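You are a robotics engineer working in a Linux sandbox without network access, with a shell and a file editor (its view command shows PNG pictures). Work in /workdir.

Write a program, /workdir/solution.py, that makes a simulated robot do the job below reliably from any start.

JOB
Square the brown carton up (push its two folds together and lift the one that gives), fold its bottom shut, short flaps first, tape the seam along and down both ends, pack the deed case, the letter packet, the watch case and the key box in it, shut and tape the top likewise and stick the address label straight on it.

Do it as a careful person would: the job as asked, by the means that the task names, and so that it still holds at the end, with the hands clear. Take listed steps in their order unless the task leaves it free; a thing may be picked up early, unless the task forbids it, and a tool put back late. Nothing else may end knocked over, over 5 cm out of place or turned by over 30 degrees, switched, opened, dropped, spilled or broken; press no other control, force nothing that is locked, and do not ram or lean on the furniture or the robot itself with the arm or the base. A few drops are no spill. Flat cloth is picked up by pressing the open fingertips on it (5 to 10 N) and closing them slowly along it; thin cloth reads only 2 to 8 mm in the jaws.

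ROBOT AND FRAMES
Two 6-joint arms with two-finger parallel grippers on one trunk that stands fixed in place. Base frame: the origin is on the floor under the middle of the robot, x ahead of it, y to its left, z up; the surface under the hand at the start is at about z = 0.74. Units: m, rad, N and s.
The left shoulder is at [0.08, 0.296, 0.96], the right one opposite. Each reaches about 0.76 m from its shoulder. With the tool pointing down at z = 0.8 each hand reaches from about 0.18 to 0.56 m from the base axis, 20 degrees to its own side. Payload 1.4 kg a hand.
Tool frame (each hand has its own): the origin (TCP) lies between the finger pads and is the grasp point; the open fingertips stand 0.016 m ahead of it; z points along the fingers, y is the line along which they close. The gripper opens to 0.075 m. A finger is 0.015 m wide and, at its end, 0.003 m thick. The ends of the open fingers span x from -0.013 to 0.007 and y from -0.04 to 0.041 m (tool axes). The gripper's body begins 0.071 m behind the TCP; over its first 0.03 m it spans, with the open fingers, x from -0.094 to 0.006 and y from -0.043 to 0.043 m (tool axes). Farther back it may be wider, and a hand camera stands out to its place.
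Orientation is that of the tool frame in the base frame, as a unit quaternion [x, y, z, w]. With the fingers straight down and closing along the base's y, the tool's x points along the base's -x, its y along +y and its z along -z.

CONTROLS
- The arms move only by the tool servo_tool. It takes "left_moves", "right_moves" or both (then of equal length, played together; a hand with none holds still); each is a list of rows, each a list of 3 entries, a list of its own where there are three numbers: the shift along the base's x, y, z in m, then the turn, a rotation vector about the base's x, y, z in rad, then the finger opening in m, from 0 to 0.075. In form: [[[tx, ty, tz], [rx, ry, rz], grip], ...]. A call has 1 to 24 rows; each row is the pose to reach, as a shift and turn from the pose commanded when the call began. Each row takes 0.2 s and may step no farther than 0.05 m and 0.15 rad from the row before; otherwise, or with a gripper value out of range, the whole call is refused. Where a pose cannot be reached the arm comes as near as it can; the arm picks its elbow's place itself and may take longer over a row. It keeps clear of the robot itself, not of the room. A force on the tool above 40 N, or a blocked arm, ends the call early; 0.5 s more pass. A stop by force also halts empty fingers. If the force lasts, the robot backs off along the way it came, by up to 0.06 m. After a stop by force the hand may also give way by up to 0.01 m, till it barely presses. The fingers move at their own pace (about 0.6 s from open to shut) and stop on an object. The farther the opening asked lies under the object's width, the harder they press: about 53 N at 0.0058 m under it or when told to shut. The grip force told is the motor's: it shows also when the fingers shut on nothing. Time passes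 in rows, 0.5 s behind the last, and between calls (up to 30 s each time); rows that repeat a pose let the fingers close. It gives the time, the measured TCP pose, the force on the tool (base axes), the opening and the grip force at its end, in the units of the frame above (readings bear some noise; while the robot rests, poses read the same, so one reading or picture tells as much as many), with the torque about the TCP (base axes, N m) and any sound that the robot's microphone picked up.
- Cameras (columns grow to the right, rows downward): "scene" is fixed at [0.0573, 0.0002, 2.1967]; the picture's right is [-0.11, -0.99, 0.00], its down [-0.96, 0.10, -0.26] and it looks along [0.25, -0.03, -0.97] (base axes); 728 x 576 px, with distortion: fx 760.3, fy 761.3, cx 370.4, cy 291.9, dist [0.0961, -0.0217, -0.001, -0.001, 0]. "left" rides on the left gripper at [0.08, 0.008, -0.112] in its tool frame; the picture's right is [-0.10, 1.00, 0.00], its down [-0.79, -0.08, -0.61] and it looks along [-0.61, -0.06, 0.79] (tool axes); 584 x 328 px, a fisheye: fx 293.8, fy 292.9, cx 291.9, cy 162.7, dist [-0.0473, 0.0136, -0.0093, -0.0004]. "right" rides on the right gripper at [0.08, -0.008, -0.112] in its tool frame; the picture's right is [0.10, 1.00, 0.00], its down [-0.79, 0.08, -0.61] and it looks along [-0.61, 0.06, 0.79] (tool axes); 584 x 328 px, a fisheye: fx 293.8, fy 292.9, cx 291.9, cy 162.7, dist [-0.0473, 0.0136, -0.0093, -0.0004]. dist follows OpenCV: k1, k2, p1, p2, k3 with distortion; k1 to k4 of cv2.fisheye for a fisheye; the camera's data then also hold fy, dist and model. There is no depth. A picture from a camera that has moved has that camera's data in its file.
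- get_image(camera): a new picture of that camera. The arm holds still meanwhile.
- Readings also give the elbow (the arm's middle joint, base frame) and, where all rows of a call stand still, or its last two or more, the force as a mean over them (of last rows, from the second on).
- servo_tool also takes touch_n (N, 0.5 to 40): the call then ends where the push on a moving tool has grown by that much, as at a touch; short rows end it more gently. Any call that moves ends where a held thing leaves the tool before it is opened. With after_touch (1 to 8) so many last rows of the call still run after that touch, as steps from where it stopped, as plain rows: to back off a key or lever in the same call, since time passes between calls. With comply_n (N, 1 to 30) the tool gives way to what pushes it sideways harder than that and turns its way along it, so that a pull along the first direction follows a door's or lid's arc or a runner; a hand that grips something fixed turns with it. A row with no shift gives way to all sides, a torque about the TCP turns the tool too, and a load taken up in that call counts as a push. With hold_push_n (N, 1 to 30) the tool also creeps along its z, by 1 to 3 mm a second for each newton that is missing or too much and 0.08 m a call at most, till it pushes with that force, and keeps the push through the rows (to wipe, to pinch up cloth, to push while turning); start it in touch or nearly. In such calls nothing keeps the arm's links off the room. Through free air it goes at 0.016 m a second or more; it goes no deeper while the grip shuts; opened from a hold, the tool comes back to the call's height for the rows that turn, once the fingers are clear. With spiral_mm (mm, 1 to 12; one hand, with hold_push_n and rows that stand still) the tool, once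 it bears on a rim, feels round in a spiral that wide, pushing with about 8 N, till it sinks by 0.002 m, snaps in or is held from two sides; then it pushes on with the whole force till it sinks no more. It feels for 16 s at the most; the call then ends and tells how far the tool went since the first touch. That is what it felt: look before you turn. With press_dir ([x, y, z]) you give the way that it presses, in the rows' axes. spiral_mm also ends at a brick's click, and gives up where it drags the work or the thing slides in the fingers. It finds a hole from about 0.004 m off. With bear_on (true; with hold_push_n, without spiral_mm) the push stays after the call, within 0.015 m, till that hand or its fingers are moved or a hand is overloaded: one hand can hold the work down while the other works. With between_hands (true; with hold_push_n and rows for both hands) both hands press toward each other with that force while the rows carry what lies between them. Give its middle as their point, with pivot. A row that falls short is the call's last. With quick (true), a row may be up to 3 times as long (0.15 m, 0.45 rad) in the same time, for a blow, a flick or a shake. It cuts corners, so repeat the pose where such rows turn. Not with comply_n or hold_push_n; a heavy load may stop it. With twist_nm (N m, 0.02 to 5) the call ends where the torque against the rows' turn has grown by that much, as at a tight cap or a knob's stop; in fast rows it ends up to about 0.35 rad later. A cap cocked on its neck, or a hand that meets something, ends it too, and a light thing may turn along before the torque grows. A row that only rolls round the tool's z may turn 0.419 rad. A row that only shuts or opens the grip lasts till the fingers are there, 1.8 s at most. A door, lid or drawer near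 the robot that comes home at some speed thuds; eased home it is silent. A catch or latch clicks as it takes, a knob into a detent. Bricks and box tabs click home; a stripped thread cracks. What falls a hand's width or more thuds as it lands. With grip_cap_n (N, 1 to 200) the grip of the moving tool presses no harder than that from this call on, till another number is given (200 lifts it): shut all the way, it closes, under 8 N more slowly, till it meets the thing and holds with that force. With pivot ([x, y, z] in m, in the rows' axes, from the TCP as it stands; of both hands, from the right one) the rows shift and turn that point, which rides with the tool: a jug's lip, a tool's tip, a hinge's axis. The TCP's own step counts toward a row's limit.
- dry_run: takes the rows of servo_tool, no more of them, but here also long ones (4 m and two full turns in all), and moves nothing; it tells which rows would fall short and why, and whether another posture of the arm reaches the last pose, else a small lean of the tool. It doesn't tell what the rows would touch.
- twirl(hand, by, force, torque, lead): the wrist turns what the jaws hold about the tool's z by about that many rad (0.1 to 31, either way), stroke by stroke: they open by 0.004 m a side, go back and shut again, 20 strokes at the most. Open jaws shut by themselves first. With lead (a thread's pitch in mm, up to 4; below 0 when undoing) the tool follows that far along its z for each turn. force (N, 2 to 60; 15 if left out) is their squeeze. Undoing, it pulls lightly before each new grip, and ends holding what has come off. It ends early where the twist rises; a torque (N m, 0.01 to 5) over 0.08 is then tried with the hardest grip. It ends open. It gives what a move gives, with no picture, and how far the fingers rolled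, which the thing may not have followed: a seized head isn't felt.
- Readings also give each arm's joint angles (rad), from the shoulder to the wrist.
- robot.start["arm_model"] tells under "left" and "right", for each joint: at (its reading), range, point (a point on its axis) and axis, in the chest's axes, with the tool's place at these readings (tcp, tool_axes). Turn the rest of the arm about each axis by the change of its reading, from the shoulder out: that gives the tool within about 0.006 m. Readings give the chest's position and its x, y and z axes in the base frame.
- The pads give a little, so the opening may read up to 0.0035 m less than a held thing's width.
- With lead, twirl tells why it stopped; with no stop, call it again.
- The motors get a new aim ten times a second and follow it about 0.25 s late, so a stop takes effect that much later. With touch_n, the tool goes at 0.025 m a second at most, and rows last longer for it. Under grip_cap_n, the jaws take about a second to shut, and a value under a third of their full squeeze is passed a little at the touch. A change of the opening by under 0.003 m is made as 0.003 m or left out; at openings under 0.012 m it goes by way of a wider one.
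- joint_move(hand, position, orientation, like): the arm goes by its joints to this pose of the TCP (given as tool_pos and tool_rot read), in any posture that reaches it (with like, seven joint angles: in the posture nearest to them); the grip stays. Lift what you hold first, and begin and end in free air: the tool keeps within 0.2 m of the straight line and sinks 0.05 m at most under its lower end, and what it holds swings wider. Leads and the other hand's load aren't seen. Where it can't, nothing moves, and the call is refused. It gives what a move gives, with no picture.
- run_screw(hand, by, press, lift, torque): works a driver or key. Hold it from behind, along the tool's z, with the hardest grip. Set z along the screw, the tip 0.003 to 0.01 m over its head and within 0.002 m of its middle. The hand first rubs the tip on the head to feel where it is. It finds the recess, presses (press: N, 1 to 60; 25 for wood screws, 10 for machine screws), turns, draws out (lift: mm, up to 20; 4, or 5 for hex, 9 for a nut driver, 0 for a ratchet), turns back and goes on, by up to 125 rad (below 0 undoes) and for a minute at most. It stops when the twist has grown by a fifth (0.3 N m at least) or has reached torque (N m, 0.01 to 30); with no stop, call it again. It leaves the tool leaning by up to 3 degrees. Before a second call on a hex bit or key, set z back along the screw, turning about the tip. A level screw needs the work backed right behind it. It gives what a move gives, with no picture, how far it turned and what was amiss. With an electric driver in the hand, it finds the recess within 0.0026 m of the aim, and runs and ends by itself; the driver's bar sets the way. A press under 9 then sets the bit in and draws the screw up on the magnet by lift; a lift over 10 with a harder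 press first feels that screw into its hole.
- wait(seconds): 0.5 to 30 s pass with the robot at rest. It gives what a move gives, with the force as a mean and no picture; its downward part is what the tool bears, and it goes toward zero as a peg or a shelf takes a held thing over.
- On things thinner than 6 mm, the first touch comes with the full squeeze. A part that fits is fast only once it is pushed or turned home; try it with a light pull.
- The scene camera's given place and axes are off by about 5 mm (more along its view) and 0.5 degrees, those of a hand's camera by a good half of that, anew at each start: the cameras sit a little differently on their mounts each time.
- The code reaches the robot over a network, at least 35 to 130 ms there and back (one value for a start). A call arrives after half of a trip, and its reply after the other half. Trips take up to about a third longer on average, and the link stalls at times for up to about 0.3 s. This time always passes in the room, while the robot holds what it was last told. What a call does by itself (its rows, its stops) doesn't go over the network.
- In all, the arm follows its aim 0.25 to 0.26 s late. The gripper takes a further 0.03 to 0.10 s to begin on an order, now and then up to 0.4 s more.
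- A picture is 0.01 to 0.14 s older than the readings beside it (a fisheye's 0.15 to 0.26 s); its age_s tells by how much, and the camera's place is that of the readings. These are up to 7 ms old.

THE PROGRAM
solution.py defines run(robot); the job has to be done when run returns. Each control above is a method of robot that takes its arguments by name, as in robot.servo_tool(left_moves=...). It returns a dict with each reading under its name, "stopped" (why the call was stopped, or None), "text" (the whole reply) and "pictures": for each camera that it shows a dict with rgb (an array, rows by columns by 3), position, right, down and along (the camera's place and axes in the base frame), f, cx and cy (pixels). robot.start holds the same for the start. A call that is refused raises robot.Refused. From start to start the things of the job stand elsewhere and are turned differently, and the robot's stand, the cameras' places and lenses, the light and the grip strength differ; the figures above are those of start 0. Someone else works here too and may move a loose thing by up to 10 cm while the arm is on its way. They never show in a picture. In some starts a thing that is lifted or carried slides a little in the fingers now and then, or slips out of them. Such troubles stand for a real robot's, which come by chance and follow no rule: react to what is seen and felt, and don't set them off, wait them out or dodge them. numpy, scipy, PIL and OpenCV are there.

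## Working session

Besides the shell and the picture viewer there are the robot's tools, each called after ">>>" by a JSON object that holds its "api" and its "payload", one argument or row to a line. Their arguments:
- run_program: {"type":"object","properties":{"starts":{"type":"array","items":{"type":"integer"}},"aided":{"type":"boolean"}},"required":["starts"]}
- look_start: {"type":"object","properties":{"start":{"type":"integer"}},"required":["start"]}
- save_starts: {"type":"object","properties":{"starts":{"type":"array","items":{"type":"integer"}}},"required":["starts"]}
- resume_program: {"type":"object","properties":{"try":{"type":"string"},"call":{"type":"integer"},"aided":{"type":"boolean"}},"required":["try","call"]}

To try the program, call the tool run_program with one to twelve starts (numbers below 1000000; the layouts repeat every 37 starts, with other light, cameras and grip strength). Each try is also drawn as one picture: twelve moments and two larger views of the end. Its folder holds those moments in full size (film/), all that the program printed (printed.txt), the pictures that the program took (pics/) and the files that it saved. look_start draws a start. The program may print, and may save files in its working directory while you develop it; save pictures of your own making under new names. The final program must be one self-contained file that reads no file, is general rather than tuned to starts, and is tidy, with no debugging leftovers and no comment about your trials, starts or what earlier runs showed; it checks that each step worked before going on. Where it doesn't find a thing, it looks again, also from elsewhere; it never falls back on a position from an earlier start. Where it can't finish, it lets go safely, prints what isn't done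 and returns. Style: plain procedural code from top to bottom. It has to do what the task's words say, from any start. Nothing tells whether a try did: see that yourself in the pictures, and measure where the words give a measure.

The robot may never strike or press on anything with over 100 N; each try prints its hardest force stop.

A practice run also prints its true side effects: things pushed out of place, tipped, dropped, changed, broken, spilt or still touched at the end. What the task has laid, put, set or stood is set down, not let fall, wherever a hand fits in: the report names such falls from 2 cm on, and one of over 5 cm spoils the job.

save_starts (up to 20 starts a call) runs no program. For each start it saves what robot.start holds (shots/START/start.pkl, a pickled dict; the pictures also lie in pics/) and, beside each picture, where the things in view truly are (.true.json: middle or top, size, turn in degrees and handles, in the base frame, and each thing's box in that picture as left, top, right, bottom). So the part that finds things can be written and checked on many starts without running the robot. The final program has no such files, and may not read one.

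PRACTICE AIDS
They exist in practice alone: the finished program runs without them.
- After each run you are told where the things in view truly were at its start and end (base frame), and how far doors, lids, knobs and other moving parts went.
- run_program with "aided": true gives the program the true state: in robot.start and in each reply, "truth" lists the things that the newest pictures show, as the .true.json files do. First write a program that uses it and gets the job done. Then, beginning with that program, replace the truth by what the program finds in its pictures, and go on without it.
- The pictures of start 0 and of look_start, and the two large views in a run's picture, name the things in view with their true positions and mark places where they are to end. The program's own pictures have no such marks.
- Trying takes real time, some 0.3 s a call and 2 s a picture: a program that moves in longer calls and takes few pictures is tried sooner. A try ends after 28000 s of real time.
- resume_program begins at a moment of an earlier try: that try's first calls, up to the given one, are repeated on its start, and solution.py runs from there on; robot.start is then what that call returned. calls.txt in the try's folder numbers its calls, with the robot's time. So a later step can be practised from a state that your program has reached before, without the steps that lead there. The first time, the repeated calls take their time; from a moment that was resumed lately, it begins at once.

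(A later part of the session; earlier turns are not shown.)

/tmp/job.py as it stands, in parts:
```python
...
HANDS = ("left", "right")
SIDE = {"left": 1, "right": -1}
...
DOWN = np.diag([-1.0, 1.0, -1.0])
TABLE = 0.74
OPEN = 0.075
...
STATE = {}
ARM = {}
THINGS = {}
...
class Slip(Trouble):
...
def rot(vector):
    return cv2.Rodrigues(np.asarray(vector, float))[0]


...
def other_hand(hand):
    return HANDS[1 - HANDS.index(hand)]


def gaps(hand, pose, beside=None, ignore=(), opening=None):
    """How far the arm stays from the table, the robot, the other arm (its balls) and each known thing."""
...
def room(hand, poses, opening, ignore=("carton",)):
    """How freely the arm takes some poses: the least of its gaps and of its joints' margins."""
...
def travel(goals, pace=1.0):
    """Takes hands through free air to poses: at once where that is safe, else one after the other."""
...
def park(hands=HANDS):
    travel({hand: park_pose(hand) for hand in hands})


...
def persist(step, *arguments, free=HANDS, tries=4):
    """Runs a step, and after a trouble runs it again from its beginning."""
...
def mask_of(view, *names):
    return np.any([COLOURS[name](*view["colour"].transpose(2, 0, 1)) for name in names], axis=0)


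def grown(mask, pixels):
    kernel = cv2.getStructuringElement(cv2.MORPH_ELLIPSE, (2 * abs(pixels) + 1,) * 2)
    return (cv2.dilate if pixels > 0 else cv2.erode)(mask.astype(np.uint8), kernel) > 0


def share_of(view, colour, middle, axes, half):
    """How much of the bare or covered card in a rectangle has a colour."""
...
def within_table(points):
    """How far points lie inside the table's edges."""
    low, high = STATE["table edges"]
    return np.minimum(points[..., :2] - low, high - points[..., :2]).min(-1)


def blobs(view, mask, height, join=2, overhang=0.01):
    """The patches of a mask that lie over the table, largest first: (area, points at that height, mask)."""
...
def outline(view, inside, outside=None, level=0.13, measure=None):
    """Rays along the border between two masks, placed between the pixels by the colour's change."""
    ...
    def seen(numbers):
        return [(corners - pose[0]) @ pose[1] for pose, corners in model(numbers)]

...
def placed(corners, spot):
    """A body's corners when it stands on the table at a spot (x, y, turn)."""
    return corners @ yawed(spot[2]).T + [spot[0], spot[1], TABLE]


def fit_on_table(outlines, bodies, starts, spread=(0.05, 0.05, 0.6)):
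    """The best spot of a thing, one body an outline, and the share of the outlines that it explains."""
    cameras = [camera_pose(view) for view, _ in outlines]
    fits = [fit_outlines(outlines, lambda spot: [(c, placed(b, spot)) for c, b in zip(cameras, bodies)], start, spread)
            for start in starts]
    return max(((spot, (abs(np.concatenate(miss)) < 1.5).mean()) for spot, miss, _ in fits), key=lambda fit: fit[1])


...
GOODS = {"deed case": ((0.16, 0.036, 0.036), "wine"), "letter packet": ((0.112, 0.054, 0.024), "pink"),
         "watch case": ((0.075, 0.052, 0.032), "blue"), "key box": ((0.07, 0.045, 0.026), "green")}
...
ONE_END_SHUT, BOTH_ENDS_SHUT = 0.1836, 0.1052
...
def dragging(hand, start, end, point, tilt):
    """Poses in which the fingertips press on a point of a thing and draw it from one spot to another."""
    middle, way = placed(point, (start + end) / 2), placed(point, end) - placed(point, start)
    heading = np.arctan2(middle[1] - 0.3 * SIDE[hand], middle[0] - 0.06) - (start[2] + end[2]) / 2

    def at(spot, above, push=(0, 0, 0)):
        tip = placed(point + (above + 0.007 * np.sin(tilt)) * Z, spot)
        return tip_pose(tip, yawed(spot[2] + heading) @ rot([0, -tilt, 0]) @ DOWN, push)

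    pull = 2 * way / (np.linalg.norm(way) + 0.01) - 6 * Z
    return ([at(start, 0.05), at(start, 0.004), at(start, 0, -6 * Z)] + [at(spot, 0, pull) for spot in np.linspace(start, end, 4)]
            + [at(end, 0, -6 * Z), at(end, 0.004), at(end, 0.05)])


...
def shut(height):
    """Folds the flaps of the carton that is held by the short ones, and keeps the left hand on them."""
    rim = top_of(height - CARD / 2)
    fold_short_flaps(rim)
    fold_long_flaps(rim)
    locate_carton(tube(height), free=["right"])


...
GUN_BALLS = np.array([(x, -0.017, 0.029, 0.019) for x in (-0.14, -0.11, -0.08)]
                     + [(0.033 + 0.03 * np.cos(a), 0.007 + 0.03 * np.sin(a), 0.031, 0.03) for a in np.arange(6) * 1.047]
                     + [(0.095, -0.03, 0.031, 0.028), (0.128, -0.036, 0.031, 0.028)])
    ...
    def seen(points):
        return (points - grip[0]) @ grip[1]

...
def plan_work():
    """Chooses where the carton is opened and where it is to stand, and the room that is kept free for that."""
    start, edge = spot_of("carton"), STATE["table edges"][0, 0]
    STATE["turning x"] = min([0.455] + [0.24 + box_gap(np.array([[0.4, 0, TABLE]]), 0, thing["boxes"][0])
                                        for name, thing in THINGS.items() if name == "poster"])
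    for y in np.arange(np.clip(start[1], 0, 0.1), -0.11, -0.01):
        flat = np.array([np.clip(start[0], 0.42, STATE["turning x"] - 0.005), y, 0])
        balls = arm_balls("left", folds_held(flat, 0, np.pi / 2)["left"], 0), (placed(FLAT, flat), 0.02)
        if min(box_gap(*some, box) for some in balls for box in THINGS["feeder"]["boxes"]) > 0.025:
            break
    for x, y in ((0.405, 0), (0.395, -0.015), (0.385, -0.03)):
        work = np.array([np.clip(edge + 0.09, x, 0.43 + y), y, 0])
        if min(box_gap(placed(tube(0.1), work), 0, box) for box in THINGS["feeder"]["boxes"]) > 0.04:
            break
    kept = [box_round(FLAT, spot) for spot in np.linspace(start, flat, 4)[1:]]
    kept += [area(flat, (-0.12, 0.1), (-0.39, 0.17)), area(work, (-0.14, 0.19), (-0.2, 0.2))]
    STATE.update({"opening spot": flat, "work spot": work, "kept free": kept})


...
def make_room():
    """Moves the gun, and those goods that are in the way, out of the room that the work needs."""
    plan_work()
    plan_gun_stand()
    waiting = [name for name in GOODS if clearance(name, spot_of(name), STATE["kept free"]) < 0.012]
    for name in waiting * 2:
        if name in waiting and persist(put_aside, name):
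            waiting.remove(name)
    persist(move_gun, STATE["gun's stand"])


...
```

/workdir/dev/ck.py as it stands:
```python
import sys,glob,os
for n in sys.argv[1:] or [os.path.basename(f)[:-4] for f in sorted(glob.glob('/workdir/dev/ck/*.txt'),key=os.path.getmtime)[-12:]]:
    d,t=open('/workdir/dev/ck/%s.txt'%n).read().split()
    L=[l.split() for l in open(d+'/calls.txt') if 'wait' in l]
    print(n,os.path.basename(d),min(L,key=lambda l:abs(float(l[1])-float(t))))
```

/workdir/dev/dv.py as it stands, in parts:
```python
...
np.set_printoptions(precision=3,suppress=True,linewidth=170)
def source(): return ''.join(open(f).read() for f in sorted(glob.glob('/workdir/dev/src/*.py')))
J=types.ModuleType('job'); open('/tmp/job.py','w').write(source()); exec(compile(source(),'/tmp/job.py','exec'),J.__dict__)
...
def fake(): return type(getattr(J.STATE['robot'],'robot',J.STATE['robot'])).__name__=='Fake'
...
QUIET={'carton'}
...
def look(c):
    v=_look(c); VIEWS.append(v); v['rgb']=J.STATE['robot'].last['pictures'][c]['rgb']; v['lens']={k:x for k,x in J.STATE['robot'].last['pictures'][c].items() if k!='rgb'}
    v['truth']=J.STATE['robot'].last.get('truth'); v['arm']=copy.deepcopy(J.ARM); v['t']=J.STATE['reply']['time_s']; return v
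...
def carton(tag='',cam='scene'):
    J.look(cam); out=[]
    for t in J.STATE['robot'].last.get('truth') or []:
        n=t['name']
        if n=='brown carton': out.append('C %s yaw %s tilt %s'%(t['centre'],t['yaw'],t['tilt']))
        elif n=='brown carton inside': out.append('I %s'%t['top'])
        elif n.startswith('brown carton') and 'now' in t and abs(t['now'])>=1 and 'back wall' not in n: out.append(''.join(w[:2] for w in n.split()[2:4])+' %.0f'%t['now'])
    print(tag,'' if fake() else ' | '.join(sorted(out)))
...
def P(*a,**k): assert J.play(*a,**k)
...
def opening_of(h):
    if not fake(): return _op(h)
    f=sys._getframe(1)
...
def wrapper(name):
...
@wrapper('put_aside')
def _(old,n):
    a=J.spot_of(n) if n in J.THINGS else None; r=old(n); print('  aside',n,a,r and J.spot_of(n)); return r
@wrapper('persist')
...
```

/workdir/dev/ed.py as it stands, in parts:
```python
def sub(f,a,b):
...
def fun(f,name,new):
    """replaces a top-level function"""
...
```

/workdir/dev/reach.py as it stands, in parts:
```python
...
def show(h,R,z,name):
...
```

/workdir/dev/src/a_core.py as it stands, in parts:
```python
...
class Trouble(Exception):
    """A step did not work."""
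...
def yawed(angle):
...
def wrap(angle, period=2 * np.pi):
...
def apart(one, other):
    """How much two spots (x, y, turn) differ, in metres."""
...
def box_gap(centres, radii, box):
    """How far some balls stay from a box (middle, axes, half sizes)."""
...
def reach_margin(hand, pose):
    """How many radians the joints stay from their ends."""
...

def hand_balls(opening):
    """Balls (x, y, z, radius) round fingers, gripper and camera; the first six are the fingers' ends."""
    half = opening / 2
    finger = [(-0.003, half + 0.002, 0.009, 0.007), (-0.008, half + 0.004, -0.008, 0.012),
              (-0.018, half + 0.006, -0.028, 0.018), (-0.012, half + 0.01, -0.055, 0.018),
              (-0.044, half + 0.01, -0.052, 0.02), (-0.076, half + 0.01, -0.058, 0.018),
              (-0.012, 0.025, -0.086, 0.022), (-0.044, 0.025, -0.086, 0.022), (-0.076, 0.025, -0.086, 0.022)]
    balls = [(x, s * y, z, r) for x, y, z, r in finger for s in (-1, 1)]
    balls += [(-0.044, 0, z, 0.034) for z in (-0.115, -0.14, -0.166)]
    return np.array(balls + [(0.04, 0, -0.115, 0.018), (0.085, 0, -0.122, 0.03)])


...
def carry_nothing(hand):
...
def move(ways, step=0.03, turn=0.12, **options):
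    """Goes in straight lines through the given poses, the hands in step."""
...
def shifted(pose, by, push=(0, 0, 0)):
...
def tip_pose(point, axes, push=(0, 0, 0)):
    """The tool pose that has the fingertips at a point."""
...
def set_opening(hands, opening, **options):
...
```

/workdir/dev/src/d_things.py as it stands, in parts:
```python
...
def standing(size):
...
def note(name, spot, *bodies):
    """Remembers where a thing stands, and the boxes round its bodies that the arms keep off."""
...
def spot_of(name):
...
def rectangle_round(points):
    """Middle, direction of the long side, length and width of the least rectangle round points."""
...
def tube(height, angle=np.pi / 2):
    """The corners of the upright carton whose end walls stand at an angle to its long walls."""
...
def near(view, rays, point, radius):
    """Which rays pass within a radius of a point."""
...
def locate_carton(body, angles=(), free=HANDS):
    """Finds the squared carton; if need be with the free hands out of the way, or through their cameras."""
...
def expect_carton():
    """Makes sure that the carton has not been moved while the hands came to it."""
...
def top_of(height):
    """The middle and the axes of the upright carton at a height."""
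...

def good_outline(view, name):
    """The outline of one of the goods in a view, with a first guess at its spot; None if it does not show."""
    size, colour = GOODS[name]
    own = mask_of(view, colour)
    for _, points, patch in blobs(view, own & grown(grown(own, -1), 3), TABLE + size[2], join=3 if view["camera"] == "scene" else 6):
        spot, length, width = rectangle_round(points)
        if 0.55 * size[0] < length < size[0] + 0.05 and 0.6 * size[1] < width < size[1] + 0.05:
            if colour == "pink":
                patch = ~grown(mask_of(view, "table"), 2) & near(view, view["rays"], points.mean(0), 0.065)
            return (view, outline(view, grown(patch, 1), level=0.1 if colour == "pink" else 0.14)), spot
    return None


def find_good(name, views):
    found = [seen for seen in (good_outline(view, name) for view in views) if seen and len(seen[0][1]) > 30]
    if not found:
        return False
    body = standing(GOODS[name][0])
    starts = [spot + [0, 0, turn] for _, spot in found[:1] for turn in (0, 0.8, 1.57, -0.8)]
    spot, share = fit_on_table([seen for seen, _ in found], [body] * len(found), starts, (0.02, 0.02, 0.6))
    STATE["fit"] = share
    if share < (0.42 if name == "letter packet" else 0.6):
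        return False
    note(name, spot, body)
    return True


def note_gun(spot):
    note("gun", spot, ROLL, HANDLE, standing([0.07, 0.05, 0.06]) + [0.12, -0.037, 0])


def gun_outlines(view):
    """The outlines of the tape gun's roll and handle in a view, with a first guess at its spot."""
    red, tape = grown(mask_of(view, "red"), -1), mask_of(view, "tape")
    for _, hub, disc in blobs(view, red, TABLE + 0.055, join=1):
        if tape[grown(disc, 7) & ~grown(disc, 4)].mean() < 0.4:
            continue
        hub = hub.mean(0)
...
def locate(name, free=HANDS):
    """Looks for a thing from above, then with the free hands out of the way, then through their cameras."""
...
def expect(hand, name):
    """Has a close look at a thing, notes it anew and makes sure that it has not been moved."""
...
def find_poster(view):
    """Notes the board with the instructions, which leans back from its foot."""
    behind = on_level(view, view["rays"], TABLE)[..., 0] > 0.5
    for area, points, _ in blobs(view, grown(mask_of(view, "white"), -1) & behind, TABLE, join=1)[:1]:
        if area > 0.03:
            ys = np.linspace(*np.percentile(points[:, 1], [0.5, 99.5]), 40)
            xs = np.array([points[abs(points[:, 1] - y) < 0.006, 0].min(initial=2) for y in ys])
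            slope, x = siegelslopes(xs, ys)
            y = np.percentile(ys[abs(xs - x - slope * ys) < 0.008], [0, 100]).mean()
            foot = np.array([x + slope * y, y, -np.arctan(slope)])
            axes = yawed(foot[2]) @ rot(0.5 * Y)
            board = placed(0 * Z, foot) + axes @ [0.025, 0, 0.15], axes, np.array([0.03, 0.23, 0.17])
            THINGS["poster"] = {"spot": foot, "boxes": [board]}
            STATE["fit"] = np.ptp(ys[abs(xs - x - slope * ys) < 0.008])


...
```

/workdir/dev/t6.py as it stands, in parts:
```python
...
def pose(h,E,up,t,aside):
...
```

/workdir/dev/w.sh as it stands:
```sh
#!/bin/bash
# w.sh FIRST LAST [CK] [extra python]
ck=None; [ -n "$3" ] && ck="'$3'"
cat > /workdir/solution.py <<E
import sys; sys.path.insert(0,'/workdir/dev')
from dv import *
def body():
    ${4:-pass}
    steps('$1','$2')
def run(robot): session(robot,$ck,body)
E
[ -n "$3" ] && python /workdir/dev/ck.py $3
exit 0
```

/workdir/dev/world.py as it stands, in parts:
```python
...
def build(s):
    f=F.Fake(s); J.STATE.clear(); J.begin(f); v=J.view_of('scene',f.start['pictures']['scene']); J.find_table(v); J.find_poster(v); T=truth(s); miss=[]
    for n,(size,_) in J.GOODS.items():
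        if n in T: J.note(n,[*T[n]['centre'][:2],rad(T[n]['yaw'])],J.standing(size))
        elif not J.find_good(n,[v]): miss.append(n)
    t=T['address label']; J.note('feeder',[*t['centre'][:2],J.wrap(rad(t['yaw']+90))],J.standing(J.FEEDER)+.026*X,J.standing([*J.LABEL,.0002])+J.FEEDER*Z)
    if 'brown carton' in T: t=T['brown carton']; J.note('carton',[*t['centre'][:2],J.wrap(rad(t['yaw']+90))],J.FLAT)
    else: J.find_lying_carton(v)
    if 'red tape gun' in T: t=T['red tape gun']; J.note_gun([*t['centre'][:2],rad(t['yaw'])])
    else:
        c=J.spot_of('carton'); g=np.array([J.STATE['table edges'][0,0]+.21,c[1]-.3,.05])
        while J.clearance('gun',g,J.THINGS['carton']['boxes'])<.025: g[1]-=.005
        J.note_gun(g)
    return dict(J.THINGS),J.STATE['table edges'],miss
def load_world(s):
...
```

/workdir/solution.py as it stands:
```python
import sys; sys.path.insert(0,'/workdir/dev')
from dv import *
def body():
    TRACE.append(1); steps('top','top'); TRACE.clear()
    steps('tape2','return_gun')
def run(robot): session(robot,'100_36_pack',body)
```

```bash
cd /workdir && cat > /tmp/e.py <<'E'
import sys; sys.path.insert(0,'/workdir/dev')
from ed import *
sub('d','rot(0.5 * Y)','rot(0.6 * Y)')
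sub('d','''            STATE["fit"] = np.ptp(ys[abs(xs - x - slope * ys) < 0.008])
''','')
sub('j','0.24 + box_gap','0.25 + box_gap')
fun('d','good_outline','''
def good_outline(view, name):
    """The outline of one of the goods in a view, with a first guess at its spot; None if it does not show."""
    size, colour = GOODS[name]
    own = mask_of(view, colour)
    for _, points, patch in blobs(view, own & grown(grown(own, -1), 3), TABLE + size[2], join=3 if view["camera"] == "scene" else 6):
        spot, length, width = rectangle_round(points)
        if 0.55 * size[0] < length < size[0] + 0.07 and 0.6 * size[2] < width < size[1] + 0.06:
            if colour == "pink":
                patch = ~grown(mask_of(view, "table"), 2) & near(view, view["rays"], points.mean(0), 0.065)
            return (view, outline(view, grown(patch, 1), level=0.1 if colour == "pink" else 0.14)), spot
    return None
''')
fun('d','find_good','''
def find_good(name, views):
    """Notes one of the goods that lies flat or, after a fall, on its side or end."""
    found = [seen for seen in (good_outline(view, name) for view in views) if seen and len(seen[0][1]) > 30]
    if not found:
        return False
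    starts, fits = [found[0][1] + [0, 0, turn] for turn in (0, 0.8, 1.57, -0.8)], []
    for order in ([0, 1, 2], [0, 2, 1], [1, 2, 0]):
        body = standing(np.array(GOODS[name][0])[order])
        spot, share = fit_on_table([seen for seen, _ in found], [body] * len(found), starts, (0.02, 0.02, 0.6))
        fits.append((share - 0.2 * (np.ptp(body[:, 2]) != size_of(name)[2]), spot, body))
    share, spot, body = max(fits, key=lambda fit: fit[0])
    STATE["fit"] = share
    if share < (0.42 if name == "letter packet" else 0.6):
        return False
    note(name, spot, body)
    STATE["size", name] = np.ptp(body, axis=0)
    return True


def size_of(name):
    """Length, width and height of one of the goods as it was last seen to rest."""
    return STATE.get(("size", name), GOODS[name][0])
''')
E
python /tmp/e.py
cat > dev/src/h_goods.py <<'E'


# ---------------------------------------------------------------- handling the goods
# A grip is (turned about, tilt along the thing, shift along it, twist, lean across it).
# The thing turns and leans to suit the jaws as they shut.

# Where the goods go: how far from the seam, how far to the left at least (the right short flap swings deep
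# into the carton), and how high over the table.
BERTHS = {"deed case": (0.036, 0.029, 0.008), "letter packet": (-0.03, -0.006, 0.008),
          "watch case": (-0.03, -0.001, 0.032), "key box": (0.036, -0.001, 0.044)}


def on_good(name, spot, grip, above=0.0):
    """The tool's pose on one of the goods."""
    turn, tilt, shift, twist, lean = grip
    point = placed((size_of(name)[2] - 0.017 + 0.012 * abs(lean) + above) * Z, spot) + yawed(spot[2] + turn) @ X * shift
    return tip_pose(point, yawed(spot[2] + turn + twist) @ rot(lean * X) @ rot(-tilt * Y) @ DOWN)


def plain(grip, lean=0.0):
    return (*grip[:3], 0.0, lean)


def opening_for(name, grip):
    return min(OPEN, size_of(name)[1] + 0.02 + 0.03 * abs(grip[3]) + 0.02 * abs(grip[4]))


def balls_of(name, spot):
    """Centres and radii of balls that fill a loose thing at a spot."""
    if name == "gun":
        return placed(GUN_BALLS[:, :3], spot), GUN_BALLS[:, 3]
    length, width, height = size_of(name)
    thin = min(width, height)
    points = [(x * (length - thin), y * (width - thin), thin / 2) for x in np.linspace(-0.5, 0.5, 4) for y in (-0.5, 0.5)]
    return placed(np.array(points), spot), np.full(8, thin / 2)


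def carry_good(hand, name, grip):
    """Tells the arm what it holds."""
    pose, (centres, radii) = on_good(name, np.zeros(3), plain(grip)), balls_of(name, np.zeros(3))
    ARM[hand]["held balls"] = np.column_stack([(centres - pose[0]) @ pose[1], radii])
    ARM[hand]["good"] = name, THINGS.pop(name)["spot"], grip


def packing_poses(hand, name, carton, grip):
    """From beside the open carton over its flaps and down to a good's place in it."""
    s, turn, (across, _, floor) = SIDE[hand], wrap(carton[2], np.pi), BERTHS[name]

    def at(x, y, above, lean):
        place = placed(np.array([x, y + s * (grip[2] - 0.022), 0]), [*carton[:2], turn])
        return on_good(name, [*place[:2], turn - s * np.pi / 2 - grip[0]], plain(grip, s * lean), above)

    lean, beside = 0.12 * np.sign(across), s * (0.2 + size_of(name)[0] / 2)
    return [at(0, beside + s * 0.04, 0.1, 0), at(0, beside, 0.205, 0.3), at(0, -0.006, 0.205, 0.3), at(across / 3, -0.006, 0.13, 0.1),
            at(across, -0.003, floor + 0.04, lean), at(across, 0, floor + 0.003, lean)]


def picking_poses(name, spot, grip):
    """From where the hand's camera sees one of the goods whole, down to the grip."""
    place, axes, _ = pose = on_good(name, spot, grip)
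    return [shifted(pose, axes @ [0.03, 0, -0.08] + 0.025 * Z), shifted(pose, 0.03 * (Z - axes @ Z)), pose]


def take_good(hand, name, grip):
    park([other_hand(hand)])
    set_opening([hand], OPEN)
    travel({hand: picking_poses(name, spot_of(name), grip)[0]})
    expect(hand, name)
    poses, width = picking_poses(name, spot_of(name), grip), size_of(name)[1]
    move({hand: poses[1:2]}, 0.02, jaws={hand: opening_for(name, grip)})
    move({hand: poses[2:]}, 0.015)
    set_opening([hand], 0, grip_cap_n=20)
    if abs(opening_of(hand) - width) > 0.005:
        raise Trouble("the %s is not between the fingers" % name)
    carry_good(hand, name, grip)
    move({hand: poses[1:2]}, 0.02)


def put_good(hand, name, poses, play_in_jaws=0.01):
    """Takes one of the goods down through some poses, lets go and comes back up."""
    move({hand: poses[:-1]}, 0.015)
    move({hand: poses[-1:]}, 0.008)
    set_opening([hand], min(OPEN, size_of(name)[1] + play_in_jaws), grip_cap_n=200)
    carry_nothing(hand)
    move({hand: poses[::-1]}, 0.015)


def put_on_table(hand, name, spot, grip):
    poses = [shifted(pose, 0.001 * Z) for pose in picking_poses(name, spot, grip)[1:]]
    travel({hand: poses[0]}, 0.7)
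    put_good(hand, name, poses, 0.012 + 0.05 * abs(grip[4]))
    note(name, spot, standing(size_of(name)))


def lay_goods_down():
    """Puts goods that are in the hands back where they were taken from."""
    for hand in HANDS:
        if ARM[hand]["good"]:
            put_on_table(hand, *ARM[hand]["good"])


def picking_room(name, spot, hand, grip):
    """How well a grip suits: the room that it leaves, less something for being askew."""
    free = room(hand, picking_poses(name, spot, grip), opening_for(name, grip), [name])
    return min(0.02, free) - np.abs(grip) @ [0, 0.003, 0, 0.015, 0.012]


def packing_choice(name, spot, skews=(0, 0.2, -0.2)):
    """The room, the hand and the grip of the best way from a spot into the carton."""
    choices = [(hand, (turn, 0.2, s * max(0, BERTHS[name][1] + 0.022 * s), twist, lean))
               for hand, s in SIDE.items() for turn, twist, lean in itertools.product((0, np.pi), skews, skews)]
    return max((picking_room(name, spot, *choice), *choice) for choice in choices)


def clearance(name, spot, boxes):
    return min(box_gap(*balls_of(name, spot), box) for box in boxes)


def boxes_but(*names):
    return [box for name, thing in THINGS.items() if name not in names for box in thing["boxes"]]


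def free_spots(name):
    """Spots, nearest first, where one of the goods would be out of the way and in reach for packing."""
    start, boxes = spot_of(name), boxes_but(name) + STATE["kept free"]
    spots = np.array(list(itertools.product(np.arange(0.24, 0.58, 0.025), np.arange(-0.75, 0.76, 0.025),
                                            start[2] + np.arange(-4, 5) * np.pi / 8)))
    for spot in sorted(spots[within_table(spots) > 0.04], key=lambda spot: apart(spot, start)):
        if (within_table(balls_of(name, spot)[0]).min() > 0.015 and clearance(name, spot, boxes) > 0.03
                and packing_choice(name, spot, [0])[0] > 0.017):
            yield spot


def lies_flat(name):
    return size_of(name)[2] == GOODS[name][0][2]


def put_aside(name, least_room=0.003):
    """Carries one of the goods to a free spot and leaves it lying flat there. Tells whether there was a way."""
    lay_goods_down()
    locate(name)
    grips = itertools.product((0, np.pi), (0, 0.2, 0.45, 0.7, 0.9, 1.1), (0, 0.018 - 0.4 * size_of(name)[0]),
                              (0, 0.2, -0.2, 0.4, -0.4), (0, 0.25, -0.25))
    choices = sorted((picking_room(name, spot_of(name), hand, grip), hand, grip) for grip in grips for hand in HANDS)[::-1]
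    choices = [choice for choice in choices[:20] if choice[0] > max(least_room, choices[0][0] - 0.006)]
    for end in free_spots(name) if choices else []:
        for (_, hand, grip), lean in itertools.product(choices, [0] if lies_flat(name) else [0.8, -0.8]):
            if picking_room(name, end, hand, plain(grip, lean)) > 0.008 - 0.01 * abs(lean):
                take_good(hand, name, grip)
                put_on_table(hand, name, end, plain(grip, lean))
                STATE["size", name] = GOODS[name][0]
                return True
    return False


def in_carton(name):
    """Whether one of the goods shows through the carton's opening."""
    return share_of(look("scene"), GOODS[name][1], *top_of(ONE_END_SHUT), (0.075, 0.115)) > 0.004


def pack_one(name):
    lay_goods_down()
    if name not in THINGS:
        park()
        if in_carton(name):
            return
    locate(name)
    if (packing_choice(name, spot_of(name))[0] < 0.005 or not lies_flat(name)) and put_aside(name, -0.012):
        locate(name)
    locate_carton(tube(ONE_END_SHUT))
    freedom, hand, grip = packing_choice(name, spot_of(name))
    if freedom < -0.005 or not lies_flat(name):
        raise Trouble("the %s cannot be taken as it lies" % name)
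    take_good(hand, name, grip)
    poses = packing_poses(hand, name, spot_of("carton"), grip)
    travel({hand: poses[0]}, 0.7)
    expect_carton()
    move({hand: poses[1:3]})
    put_good(hand, name, poses[2:])


def pack():
    for name in BERTHS:
        persist(pack_one, name, tries=6)
E
cat >> dev/dv.py <<'E'
@wrapper('take_good')
def _(old,h,n,g):
    print('  take',n,h[0],J.spot_of(n),np.array(g),'room %.3f'%J.picking_room(n,J.spot_of(n),h,g),'' if J.lies_flat(n) else J.size_of(n)) if not fake() or g[3] or g[4] or g[1]>.3 else 0
    return old(h,n,g)
E
sed -i 's/^    r=old(h,\*a); print(.  flap.,h,.%.1f N.%r); return r/    r=old(h,*a); fake() or print("  flap",h,"%.1f N"%r); return r/' dev/dv.py
python dev/world.py; (python dev/plans.py 'range(0,18)' > /tmp/p1.txt 2>&1 &  python dev/plans.py 'range(18,37)' > /tmp/p2.txt 2>&1; wait); cat /tmp/p1.txt /tmp/p2.txt | grep -v '^   flat\|^   t ' | sed 's/, / /g;s/  */ /g;s/ 0\./ ./g;s/\[0\./[./g;s/-0\./-./g' | cut -c1-150
```

```text
== 0
 aside letter packet [ .272 .271 -1.431] [ .29 .375 -1.431]
== 1
 take key box l [.5 .28 2.321] [ 3.142 .45 -.01 . . ] room .019 
 aside key box [.5 .28 2.321] [.39 .45 2.321]
== 2
 WARN {('r' 'deed case'): (-.003 0 5)} make_room:1882 move_gun:1504 take_gun:1421
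 take deed case r [ .571 -.465 -1.553] [ . .2 -.007 . .2 ] room .017 
Traceback (most recent call last):
 File "/workdir/dev/plans.py" line 10 in <module>
 step()
 ~~~~^^
 File "/tmp/job.py" line 1728 in pack
 persist(pack_one name tries=6)
 ~~~~~~~^^^^^^^^^^^^^^^^^^^^^^^^^
 File "/workdir/dev/dv.py" line 173 in <lambda>
 old=getattr(J,name); setattr(J,name,lambda *a,**k:f(old,*a,**k))
 ~^^^^^^^^^^^^
 File "/workdir/dev/dv.py" line 210 in _
 return old(loud,*a,**dict(k,tries=1) if fake() else k)
 File "/tmp/job.py" line 423 in persist
 return step(*arguments)
 File "/workdir/dev/dv.py" line 206 in loud
 try: return step(*a)
 ~~~~^^^^
 File "/tmp/job.py" line 1712 in pack_one
 if (packing_choice(name spot_of(name))[0] < .005 or not lies_flat(name)) and put_aside(name -.012):
 ~~~~~~~~~^^^^^^^^^^^^^^
 File "/workdir/dev/dv.py" line 173 in <lambda>
 old=getattr(J,name); setattr(J,name,lambda *a,**k:f(old,*a,**k))
 ~^^^^^^^^^^^^
TypeError: _() takes 2 positional arguments but 3 were given
== 18
Traceback (most recent call last):
 File "/workdir/dev/plans.py" line 10 in <module>
 step()
 ~~~~^^
 File "/tmp/job.py" line 1728 in pack
 persist(pack_one name tries=6)
 ~~~~~~~^^^^^^^^^^^^^^^^^^^^^^^^^
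 File "/workdir/dev/dv.py" line 173 in <lambda>
 old=getattr(J,name); setattr(J,name,lambda *a,**k:f(old,*a,**k))
 ~^^^^^^^^^^^^
 File "/workdir/dev/dv.py" line 210 in _
 return old(loud,*a,**dict(k,tries=1) if fake() else k)
 File "/tmp/job.py" line 423 in persist
 return step(*arguments)
 File "/workdir/dev/dv.py" line 206 in loud
 try: return step(*a)
 ~~~~^^^^
 File "/tmp/job.py" line 1712 in pack_one
 if (packing_choice(name spot_of(name))[0] < .005 or not lies_flat(name)) and put_aside(name -.012):
 ~~~~~~~~~^^^^^^^^^^^^^^
 File "/workdir/dev/dv.py" line 173 in <lambda>
 old=getattr(J,name); setattr(J,name,lambda *a,**k:f(old,*a,**k))
 ~^^^^^^^^^^^^
TypeError: _() takes 2 positional arguments but 3 were given
```

```bash
cd /workdir && python - <<'E'
import sys; sys.path.insert(0,'dev')
from ed import *
sub('dev/dv.py','''def _(old,n):
    a=J.spot_of(n) if n in J.THINGS else None; r=old(n); print('  aside',n,a,r and J.spot_of(n)); return r''','''def _(old,n,*k):
    a=J.spot_of(n) if n in J.THINGS else None; r=old(n,*k); fake() and r or print('  aside',n,a,r and J.spot_of(n)); return r''')
E
cat > dev/pl.sh <<'E'
#!/bin/bash
cd /workdir; (python dev/plans.py "list($1)[::2]" $2 > /tmp/p1.txt 2>&1 &  python dev/plans.py "list($1)[1::2]" $2 > /tmp/p2.txt 2>&1; wait)
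cat /tmp/p1.txt /tmp/p2.txt | grep -v '^   flat\|^   t \|TROUBLE' | sed 's/, / /g;s/  */ /g;s/ 0\./ ./g;s/\[0\./[./g;s/-0\./-./g' | cut -c1-150 | awk '/^==/{s=$2;next}{print s":"$0}'
E
chmod +x dev/pl.sh; time dev/pl.sh 'range(37)'
```

```text
2: WARN {('r' 'deed case'): (-.003 0 5)} make_room:1882 move_gun:1504 take_gun:1421
2: take deed case r [ .571 -.465 -1.553] [ . .2 -.007 . .2 ] room .017 
2: take key box l [ .695 .185 -1.92 ] [ 3.142 .7 -.01 -.4 -.25 ] room -.011 
4: take letter packet l [ .463 .424 -1.571] [ 3.142 .2 .016 . -.2 ] room .017 
4: take watch case l [.558 .398 2.199] [ . .2 .021 -.2 -.2 ] room .014 
8: take deed case r [ .641 -.36 -3.054] [ 3.142 .2 -.046 . -.25 ] room .016 
8: take watch case l [ .617 .595 -.768] [ . .7 -.012 .2 .25 ] room .012 
10: take deed case r [ .324 -.368 .175] [ . . . . -.25] room .017 
10: take watch case l [.355 .524 2.967] [3.142 .45 . . . ] room .019 
12: WARN {('l' 'feeder'): (-.01 6 36)} tape_seam:1543 turn_to:1173 carry_carton:1140
14: take key box l [ .635 .005 -2.531] [ 3.142 .7 . -.2 -.25 ] room .009 
14: take deed case r [ .49 -.575 1.396] [ 3.142 .45 -.046 . . ] room .019 
14: take letter packet l [ .307 .262 -2.915] [3.142 .2 .016 .2 .2 ] room .014 
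14: WARN {('l' 'feeder'): (-.003 5 36)} tape_seam:1543 turn_to:1173 carry_carton:1140
16: take watch case l [.381 .475 2.391] [3.142 .2 .021 . .2 ] room .017 
18: take watch case l [ .616 .445 -1.745] [ 3.142 .2 . . -.25 ] room .016 
20: take letter packet l [.306 .37 . ] [ . . . -.2 -.25] room .014 
20: take key box l [ .289 .282 -.035] [ . . . -.4 -.25] room .009 
22: take deed case r [ .419 -.409 -2.094] [ 3.142 .2 -.007 . .2 ] room .009 
22: take watch case l [.403 .448 1.187] [ . .9 -.012 . . ] room .015 
22: take key box l [.563 .284 1.676] [ . .2 .021 . -.2 ] room .016 
24: take key box l [ .668 .124 -3.124] [ 3.142 .7 . -.2 -.25 ] room .012 
26: take letter packet l [.23 .196 1.431] [ . . . -.2 .25] room .006 
26: take key box l [ .381 .237 -.733] [. .45 . . . ] room .019 
26: take letter packet l [.265 .3 1.431] [. .2 .016 .2 . ] room .015 
26: WARN {('l' 'feeder'): (-.01 9 36)} tape_seam:1543 turn_to:1173 carry_carton:1140
28: take letter packet l [ .352 .297 -1.571] [ 3.142 .2 -.027 . -.25 ] room .011 
30: take deed case r [ .441 -.499 -.908] [ . .2 -.007 . -.2 ] room .017 
30: take watch case l [.546 .487 1.117] [ . .2 .021 . -.2 ] room .017 
30: take key box l [ .421 .257 -.367] [. .2 .021 . .2 ] room .016 
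32: take letter packet l [.297 .364 .332] [. .2 .016 .2 .2 ] room .012 
34: aside key box [ .658 .178 -1.99 ] False
34: !! t440 pack_one the key box cannot be taken as it lies pack_one:1717
36: take deed case r [ .474 -.37 -.681] [ . .2 -.007 . -.2 ] room .017 
36: take letter packet l [ .293 .429 -1.815] [ 3.142 .2 .016 . -.2 ] room .017 
1: take key box l [.5 .28 2.321] [ 3.142 .45 -.01 . . ] room .019 
3: take deed case r [ .533 -.534 .785] [ . .2 -.007 -.2 . ] room .016 
3: aside key box [ .654 .092 -2.81 ] False
3: !! t446 pack_one the key box cannot be taken as it lies pack_one:1717
5: take key box l [ .46 .266 -1.396] [. .2 .021 . .2 ] room .017 
7: take key box l [.639 .29 .873] [3.142 . . .4 .25 ] room .011 
9: take letter packet l [ .438 .268 -2.182] [3.142 .45 . . . ] room .019 
9: take watch case l [.45 .386 .122] [ . .2 .021 . -.2 ] room .017 
9: take key box l [ .678 -.003 2.723] [ 3.142 .9 -.01 -.4 -.25 ] room -.006 
11: take deed case r [ .646 -.389 2.932] [3.142 .45 . . . ] room .019 
11: take key box l [ .496 .358 -1.292] [ 3.142 .2 .021 . -.2 ] room .007 
13: WARN {('l' 'feeder'): (-.002 5 36)} tape_seam:1543 turn_to:1173 carry_carton:1140
15: take watch case l [ .744 .251 -.908] [ . .7 -.012 .4 .25 ] room -.002 
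15: take key box l [ .563 .326 -3.124] [3.142 .2 .021 . .2 ] room .008 
17: take letter packet l [ .287 .225 -2.583] [3.142 . . .2 . ] room .014 
17: WARN {('r' 'plate'): (-.019 16 17)} turn_over:1197 tip_once:1190 carry_carton:1138 travel:376
17: WARN {('r' 'plate'): (-.025 12 48)} turn_over:1197 tip_once:1190 carry_carton:1140
17: take deed case r [ .442 -.556 -.454] [ . .2 -.007 . -.2 ] room .015 
17: take key box l [.276 .371 .506] [. .2 .021 .2 .2 ] room .011 
17: WARN {('l' 'feeder'): (-.01 14 36)} tape_seam:1543 turn_to:1173 carry_carton:1140
19: take deed case r [ .489 -.445 1.972] [ 3.142 .2 -.007 .2 . ] room .016 
19: take key box l [.429 .348 1.344] [3.142 .2 .021 .2 .2 ] room .008 
21: take deed case r [ .515 -.425 1.868] [ 3.142 .2 -.007 .2 -.2 ] room .011 
21: take key box l [.476 .309 .471] [. .2 .021 . .2 ] room .009 
23: take deed case r [ .626 -.471 -.82 ] [. .45 . . . ] room .019 
23: take watch case l [ .549 .527 -1.641] [ 3.142 .2 .021 . -.2 ] room .017 
23: take key box l [.585 .343 2.81 ] [ 3.142 .45 -.01 . . ] room .019 
25: take deed case r [ .61 -.494 1.885] [ 3.142 .2 -.007 -.2 .2 ] room .008 
25: take watch case l [.652 .45 2.583] [3.142 .7 . . . ] room .018 
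25: aside key box [ .713 -.055 -1.292] False
25: !! t462 pack_one the key box cannot be taken as it lies pack_one:1717
27: take key box l [.368 .365 1.239] [ . .2 . . -.25] room .005 
27: take watch case l [ .62 .568 -2.374] [ 3.142 .45 -.012 . -.25 ] room .016 
29: aside letter packet [ .244 .286 -3.089] False
29: !! t406 pack_one the letter packet cannot be taken as it lies pack_one:1717
31: take key box l [.599 .451 1.047] [ . .2 .021 .2 -.2 ] room .014 
33: take key box l [ .429 .205 -1.396] [ . .45 -.01 . . ] room .019 
35: take key box l [ .417 .224 -.401] [ . .45 -.01 . . ] room .019 
35: take deed case r [ .458 -.566 2.496] [ 3.142 .2 -.007 . -.2 ] room .010 
35: take watch case l [ .428 .403 -.367] [ . .2 .021 . -.2 ] room .017 
35: WARN {('l' 'feeder'): (-.01 6 36)} tape_seam:1543 turn_to:1173 carry_carton:1140
real	3m59.501s
user	7m26.010s
sys	0m0.244s
```

```bash
cd /workdir && python - <<'E'
import sys; sys.path.insert(0,'dev')
from ed import *
sub('h','''    grips = itertools.product((0, np.pi), (0, 0.2, 0.45, 0.7, 0.9, 1.1), (0, 0.018 - 0.4 * size_of(name)[0]),
''','''    shift = 0.5 * size_of(name)[0] - 0.02
    grips = itertools.product((0, np.pi), (-0.25, 0, 0.2, 0.45, 0.7, 0.85, 1.0), (0, shift, -shift),
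''')
sub('h','@ [0, 0.003, 0, 0.015, 0.012]','@ [0, 0.003, 0.02, 0.015, 0.012]')
sub('h','packing_choice(name, spot, [0])[0] > 0.017','packing_choice(name, spot, [0])[0] > 0.016')
sub('j','''    waiting = [name for name in GOODS if clearance(name, spot_of(name), STATE["kept free"]) < 0.012]
''','''    waiting = [name for name in GOODS if clearance(name, spot_of(name), STATE["kept free"]) < 0.012
               or spot_of(name)[0] > 0.4 + 0.6 * abs(spot_of(name)[1])]
''')
sub('j','''"""Moves the gun, and those goods that are in the way, out of the room that the work needs."""''','''"""Moves the gun, and those goods that are in the way or would be behind the carton, to the sides."""''')
sub('dev/dv.py',"if not fake() or g[3] or g[4] or g[1]>.3 else 0","if not fake() or J.picking_room(n,J.spot_of(n),h,g)<.008 else 0")
E
dev/pl.sh '[2,3,9,25,34,15,29,14,24,7,10,22]' pack
```

```text
2: take key box l [ .695 .185 -1.92 ] [ 3.142 .7 . -.4 -.25 ] room .006 
2: WARN {('r' 'deed case'): (-.003 0 5)} make_room:1884 move_gun:1504 take_gun:1421
34: aside key box [ .658 .178 -1.99 ] False
34: aside key box [ .658 .178 -1.99 ] False
25: aside key box [ .713 -.055 -1.292] False
25: aside key box [ .713 -.055 -1.292] False
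25: take deed case r [ .61 -.494 1.885] [ 3.142 .2 -.007 -.2 .2 ] room .008 
25: aside key box [ .713 -.055 -1.292] False
25: !! t462 pack_one the key box cannot be taken as it lies pack_one:1718
15: aside watch case [ .744 .251 -.908] False
15: aside watch case [ .744 .251 -.908] False
15: take watch case l [ .744 .251 -.908] [ . .7 -.017 .4 .25 ] room -.002 
15: take key box l [ .563 .326 -3.124] [3.142 .2 .021 . .2 ] room .008 
```

```bash
cd /workdir && python - <<'E'
import sys; sys.path.insert(0,'dev')
from ed import *
fun('h','put_aside','''
def nudge(name):
    """Pushes one of the goods round by its far end, to point more toward the nearer arm. Tells whether there was a way."""
    spot, (length, width, _) = spot_of(name), size_of(name)
    hand, pivot = HANDS[int(spot[1] < 0)], -0.25 * length * X
    off = wrap(spot[2] - heading_of(hand, spot), np.pi)
    spot[2], s = heading_of(hand, spot) + off, np.sign(off)
    for share, tilt in itertools.product((0.9, 0.65, 0.4), (0.2, 0.45, 0.7, 0.85, 1.0)):
        tips = [pivot + yawed(-s * angle) @ [0.75 * length - 0.01, s * (width / 2 + 0.004), 0.013]
                for angle in np.linspace(-0.025 / length, share * abs(off), 6)]
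        way = [tip_pose(placed(tip, spot), yawed(spot[2] - off) @ rot(-tilt * Y) @ DOWN) for tip in tips]
        way = [shifted(way[0], 0.04 * Z), *way, shifted(way[-1], -0.05 * way[-1][1] @ Z)]
        if share * abs(off) > 0.25 and room(hand, way, 0, [name]) > 0.008:
            park([other_hand(hand)])
            set_opening([hand], 0)
            travel({hand: way[0]})
            move({hand: way}, 0.008)
            return True
    return False


def best_grips(name):
    """The best ways (room, hand, grip) to take one of the goods where it is."""
    shift = 0.5 * size_of(name)[0] - 0.02
    grips = itertools.product((0, np.pi), (-0.25, 0, 0.2, 0.45, 0.7, 0.85, 1.0), (0, shift, -shift),
                              (0, 0.2, -0.2, 0.4, -0.4), (0, 0.25, -0.25))
    choices = sorted((picking_room(name, spot_of(name), hand, grip), hand, grip) for grip in grips for hand in HANDS)[::-1]
    return [choice for choice in choices[:20] if choice[0] > choices[0][0] - 0.004]


def put_aside(name, least_room=0.005):
    """Carries one of the goods to a free spot and leaves it lying flat there. Tells whether there was a way."""
    lay_goods_down()
    for nudges in range(3):
        locate(name)
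        choices = best_grips(name)
        if choices[0][0] > 0.007 or nudges == 2 or not nudge(name):
            break
    for end in free_spots(name) if choices[0][0] > least_room else []:
        for (_, hand, grip), lean in itertools.product(choices, [0] if lies_flat(name) else [0.8, -0.8]):
            if picking_room(name, end, hand, plain(grip, lean)) > 0.008 - 0.01 * abs(lean):
                take_good(hand, name, grip)
                put_on_table(hand, name, end, plain(grip, lean))
                STATE["size", name] = GOODS[name][0]
                return True
    return False
''')
sub('e','''    heading = np.arctan2(middle[1] - 0.3 * SIDE[hand], middle[0] - 0.06) - (start[2] + end[2]) / 2
''','''    heading = heading_of(hand, middle) - (start[2] + end[2]) / 2
''')
sub('a','''def hand_balls(opening):''','''def heading_of(hand, point):
    """The direction from an arm's foot to a point."""
    return np.arctan2(point[1] - 0.3 * SIDE[hand], point[0] - 0.06)


def hand_balls(opening):''')
E
cat >> dev/dv.py <<'E'
@wrapper('nudge')
def _(old,n):
    a=J.spot_of(n); QUIET.add(n); r=old(n); QUIET.discard(n); print('  nudge',n,a,r)
    if r and fake():
        h=J.heading_of(J.HANDS[int(a[1]<0)],a); J.note(n,a+[.012*np.cos(h),.012*np.sin(h),-.5*J.wrap(a[2]-h,np.pi)],J.THINGS[n]['body'])
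    return r
E
dev/pl.sh '[2,25,34,15,27,26]' pack; dev/w.sh look_round return_gun
```

```text
2: nudge key box [ .695 .185 -1.92 ] True
2: WARN {('r' 'deed case'): (-.003 0 5)} make_room:1917 move_gun:1509 take_gun:1426
34: nudge key box [ .658 .178 -1.99 ] False
34: aside key box [ .658 .178 -1.99 ] False
34: nudge key box [ .658 .178 -1.99 ] False
34: aside key box [ .658 .178 -1.99 ] False
27: nudge key box [.368 .365 1.239] True
27: nudge key box [.38 .367 .724] True
27: take key box l [.391 .37 .466] [ . . -.015 . -.25 ] room .005 
25: nudge key box [ .713 -.055 -1.292] False
25: aside key box [ .713 -.055 -1.292] False
25: nudge key box [ .713 -.055 -1.292] False
25: aside key box [ .713 -.055 -1.292] False
25: take deed case r [ .61 -.494 1.885] [ 3.142 .2 -.007 -.2 .2 ] room .008 
25: nudge key box [ .713 -.055 -1.292] False
25: aside key box [ .713 -.055 -1.292] False
25: !! t462 pack_one the key box cannot be taken as it lies pack_one:1751
15: nudge watch case [ .744 .251 -.908] False
15: aside watch case [ .744 .251 -.908] False
15: nudge watch case [ .744 .251 -.908] False
15: aside watch case [ .744 .251 -.908] False
15: nudge watch case [ .744 .251 -.908] False
15: take watch case l [ .744 .251 -.908] [ . .7 -.017 .4 .25 ] room -.002 
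15: take key box l [ .563 .326 -3.124] [3.142 .2 .021 . .2 ] room .008 
```

```bash
cd /workdir && cat > /tmp/t.py <<'E'
import sys; sys.path.insert(0,'/workdir/dev')
from world import *
_r=J.room
def room(h,P,o,ig):
    names=['table','plate']+[k for k,t in J.THINGS.items() if k not in ig for b in t['boxes']]
    G=np.array([J.gaps(h,p,None,ig,o) for p in P]); m=[J.reach_margin(h,p) for p in P]
    if min(m)>-.5: print('  tilt %.2f'%np.arccos(-P[0][1][2,2]),'m %.2f@%d'%(min(m),np.argmin(m)),[(a,round(float(b),3),int(i)) for a,b,i in zip(names,G.min(0),G.argmin(0)) if b<.012])
    return -1
J.room=room
for s,n in ((25,'key box'),(34,'key box'),(15,'watch case')):
    load_world(s); print(s,J.THINGS['poster']['spot']); J.nudge(n)
E
python /tmp/t.py
```

```text
25 [ 0.788 -0.019  0.033]
  tilt 1.00 m 0.25@6 [('table', -0.016, 1), ('carton', -0.029, 1)]
  tilt 1.00 m 0.52@6 [('table', -0.016, 1), ('carton', -0.029, 1)]
  nudge key box [ 0.713 -0.055 -1.292] False
34 [ 0.781 -0.006  0.01 ]
  tilt 0.70 m 0.51@6 [('table', 0.011, 1), ('feeder', 0.01, 3), ('carton', -0.013, 1)]
  tilt 0.85 m 0.83@6 [('table', 0.008, 1), ('feeder', 0.002, 3), ('carton', -0.021, 6)]
  tilt 1.00 m 0.96@1 [('table', -0.016, 1), ('feeder', -0.003, 3), ('carton', -0.02, 6)]
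  tilt 0.70 m 0.65@6 [('table', 0.011, 1), ('feeder', 0.009, 3), ('carton', -0.013, 1)]
  tilt 0.85 m 0.93@6 [('table', 0.008, 1), ('feeder', 0.002, 3), ('carton', -0.015, 1)]
  tilt 1.00 m 0.96@1 [('table', -0.016, 1), ('feeder', -0.004, 3), ('carton', -0.014, 1)]
  tilt 0.70 m 0.80@6 [('table', 0.011, 1), ('feeder', 0.009, 4), ('carton', -0.013, 1)]
  tilt 0.85 m 1.04@6 [('table', 0.008, 1), ('feeder', 0.002, 4), ('carton', -0.015, 1)]
  tilt 1.00 m 0.96@1 [('table', -0.016, 1), ('feeder', -0.004, 4), ('carton', -0.014, 1)]
  nudge key box [ 0.658  0.178 -1.99 ] False
15 [ 0.83   0.182 -0.024]
  tilt 1.00 m 0.31@6 [('table', -0.016, 1), ('carton', -0.043, 1)]
  tilt 1.00 m 0.44@6 [('table', -0.016, 1), ('carton', -0.043, 1)]
  tilt 0.85 m 0.03@6 [('table', 0.008, 1), ('carton', -0.031, 1)]
  tilt 1.00 m 0.55@6 [('table', -0.016, 1), ('carton', -0.043, 1)]
  nudge watch case [ 0.744  0.251 -0.908] False
```

```bash
cd /workdir && python - <<'E'
import sys; sys.path.insert(0,'dev')
from ed import *
sub('h','''    for share, tilt in itertools.product((0.9, 0.65, 0.4), (0.2, 0.45, 0.7, 0.85, 1.0)):''','''    for share, tilt, roll in itertools.product((0.9, 0.65, 0.4), (0.2, 0.45, 0.7, 0.85, 1.0, 1.1), (0, 1.3, -1.3)):''')
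sub('h','''rot(-tilt * Y) @ DOWN) for tip in tips]''','''rot(-tilt * Y) @ DOWN @ yawed(roll)) for tip in tips]''')
E
dev/pl.sh '[25,34,15]' pack; dev/w.sh look_round return_gun
```

```text
25: nudge key box [ .713 -.055 -1.292] True
25: nudge key box [ .724 -.051 -2.037] True
25: aside key box [ .713 -.055 -1.292] False
25: nudge key box [ .735 -.047 -2.41 ] False
25: aside key box [ .735 -.047 -2.41 ] False
25: take deed case r [ .61 -.494 1.885] [ 3.142 .2 -.007 -.2 .2 ] room .008 
25: nudge key box [ .735 -.047 -2.41 ] False
25: aside key box [ .735 -.047 -2.41 ] False
25: !! t485 pack_one the key box cannot be taken as it lies pack_one:1751
15: nudge watch case [ .744 .251 -.908] False
15: aside watch case [ .744 .251 -.908] False
15: nudge watch case [ .744 .251 -.908] False
15: aside watch case [ .744 .251 -.908] False
15: nudge watch case [ .744 .251 -.908] True
15: nudge watch case [ .756 .25 -.49 ] True
15: take key box l [ .563 .326 -3.124] [3.142 .2 .021 . .2 ] room .008 
34: nudge key box [ .658 .178 -1.99 ] False
34: aside key box [ .658 .178 -1.99 ] False
34: nudge key box [ .658 .178 -1.99 ] False
34: aside key box [ .658 .178 -1.99 ] False
```

```bash
cd /workdir && cat > /tmp/t.py <<'E'
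import sys; sys.path.insert(0,'/workdir/dev')
from world import *
load_world(25)
for t in (.45,.6,.7,.78,.85,.9,1):
    P=[J.tip_pose(np.array([.06+r,-.3,.749]),J.rot(-t*Y)@J.DOWN) for r in np.arange(.4,.85,.002)]
    P=[p for p in P if J.reach_margin(R,p)>.05]; p=P[-1]; print(t,(p[0]+p[1]@J.TIP)[0]-.06,J.gaps(R,p)[0])
n='key box'; J.note(n,[.735,-.047,-2.6],J.standing(J.GOODS[n][0]))
names=['table','plate']+[k for k,t in J.THINGS.items() if k!=n for b in t['boxes']]
for g in [(np.pi,t,-.015,-.2,0) for t in (.7,.85,1)]:
    for p in J.picking_poses(n,J.spot_of(n),g):
        G=J.gaps(R,p,None,[n],.07); print(g,'%.2f'%J.reach_margin(R,p),[(a,round(float(b),3)) for a,b in zip(names,G) if b<.02])
print(J.spot_of('carton'))
E
python /tmp/t.py
```

```text
0.45 0.6060000000000001 0.008303129716468738
0.6 0.6440000000000001 0.007777349304367798
0.7 0.6680000000000001 0.0073538953109913985
0.78 0.6840000000000002 0.006976394766086025
0.85 0.6980000000000002 0.003964998479781823
0.9 0.7080000000000002 -0.004150592425866906
1 0.7260000000000002 -0.02048772845329161
(3.141592653589793, 0.7, -0.015, -0.2, 0) 0.60 []
(3.141592653589793, 0.7, -0.015, -0.2, 0) -1.00 []
(3.141592653589793, 0.7, -0.015, -0.2, 0) -1.00 [('table', 0.007), ('carton', 0.015)]
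(3.141592653589793, 0.85, -0.015, -0.2, 0) 0.97 []
(3.141592653589793, 0.85, -0.015, -0.2, 0) 0.40 []
(3.141592653589793, 0.85, -0.015, -0.2, 0) -1.00 [('table', 0.004), ('carton', -0.009)]
(3.141592653589793, 1, -0.015, -0.2, 0) 1.14 [('carton', 0.01)]
(3.141592653589793, 1, -0.015, -0.2, 0) 0.77 [('carton', 0.013)]
(3.141592653589793, 1, -0.015, -0.2, 0) 0.48 [('table', -0.02), ('carton', -0.033)]
[0.491 0.038 0.035]
```

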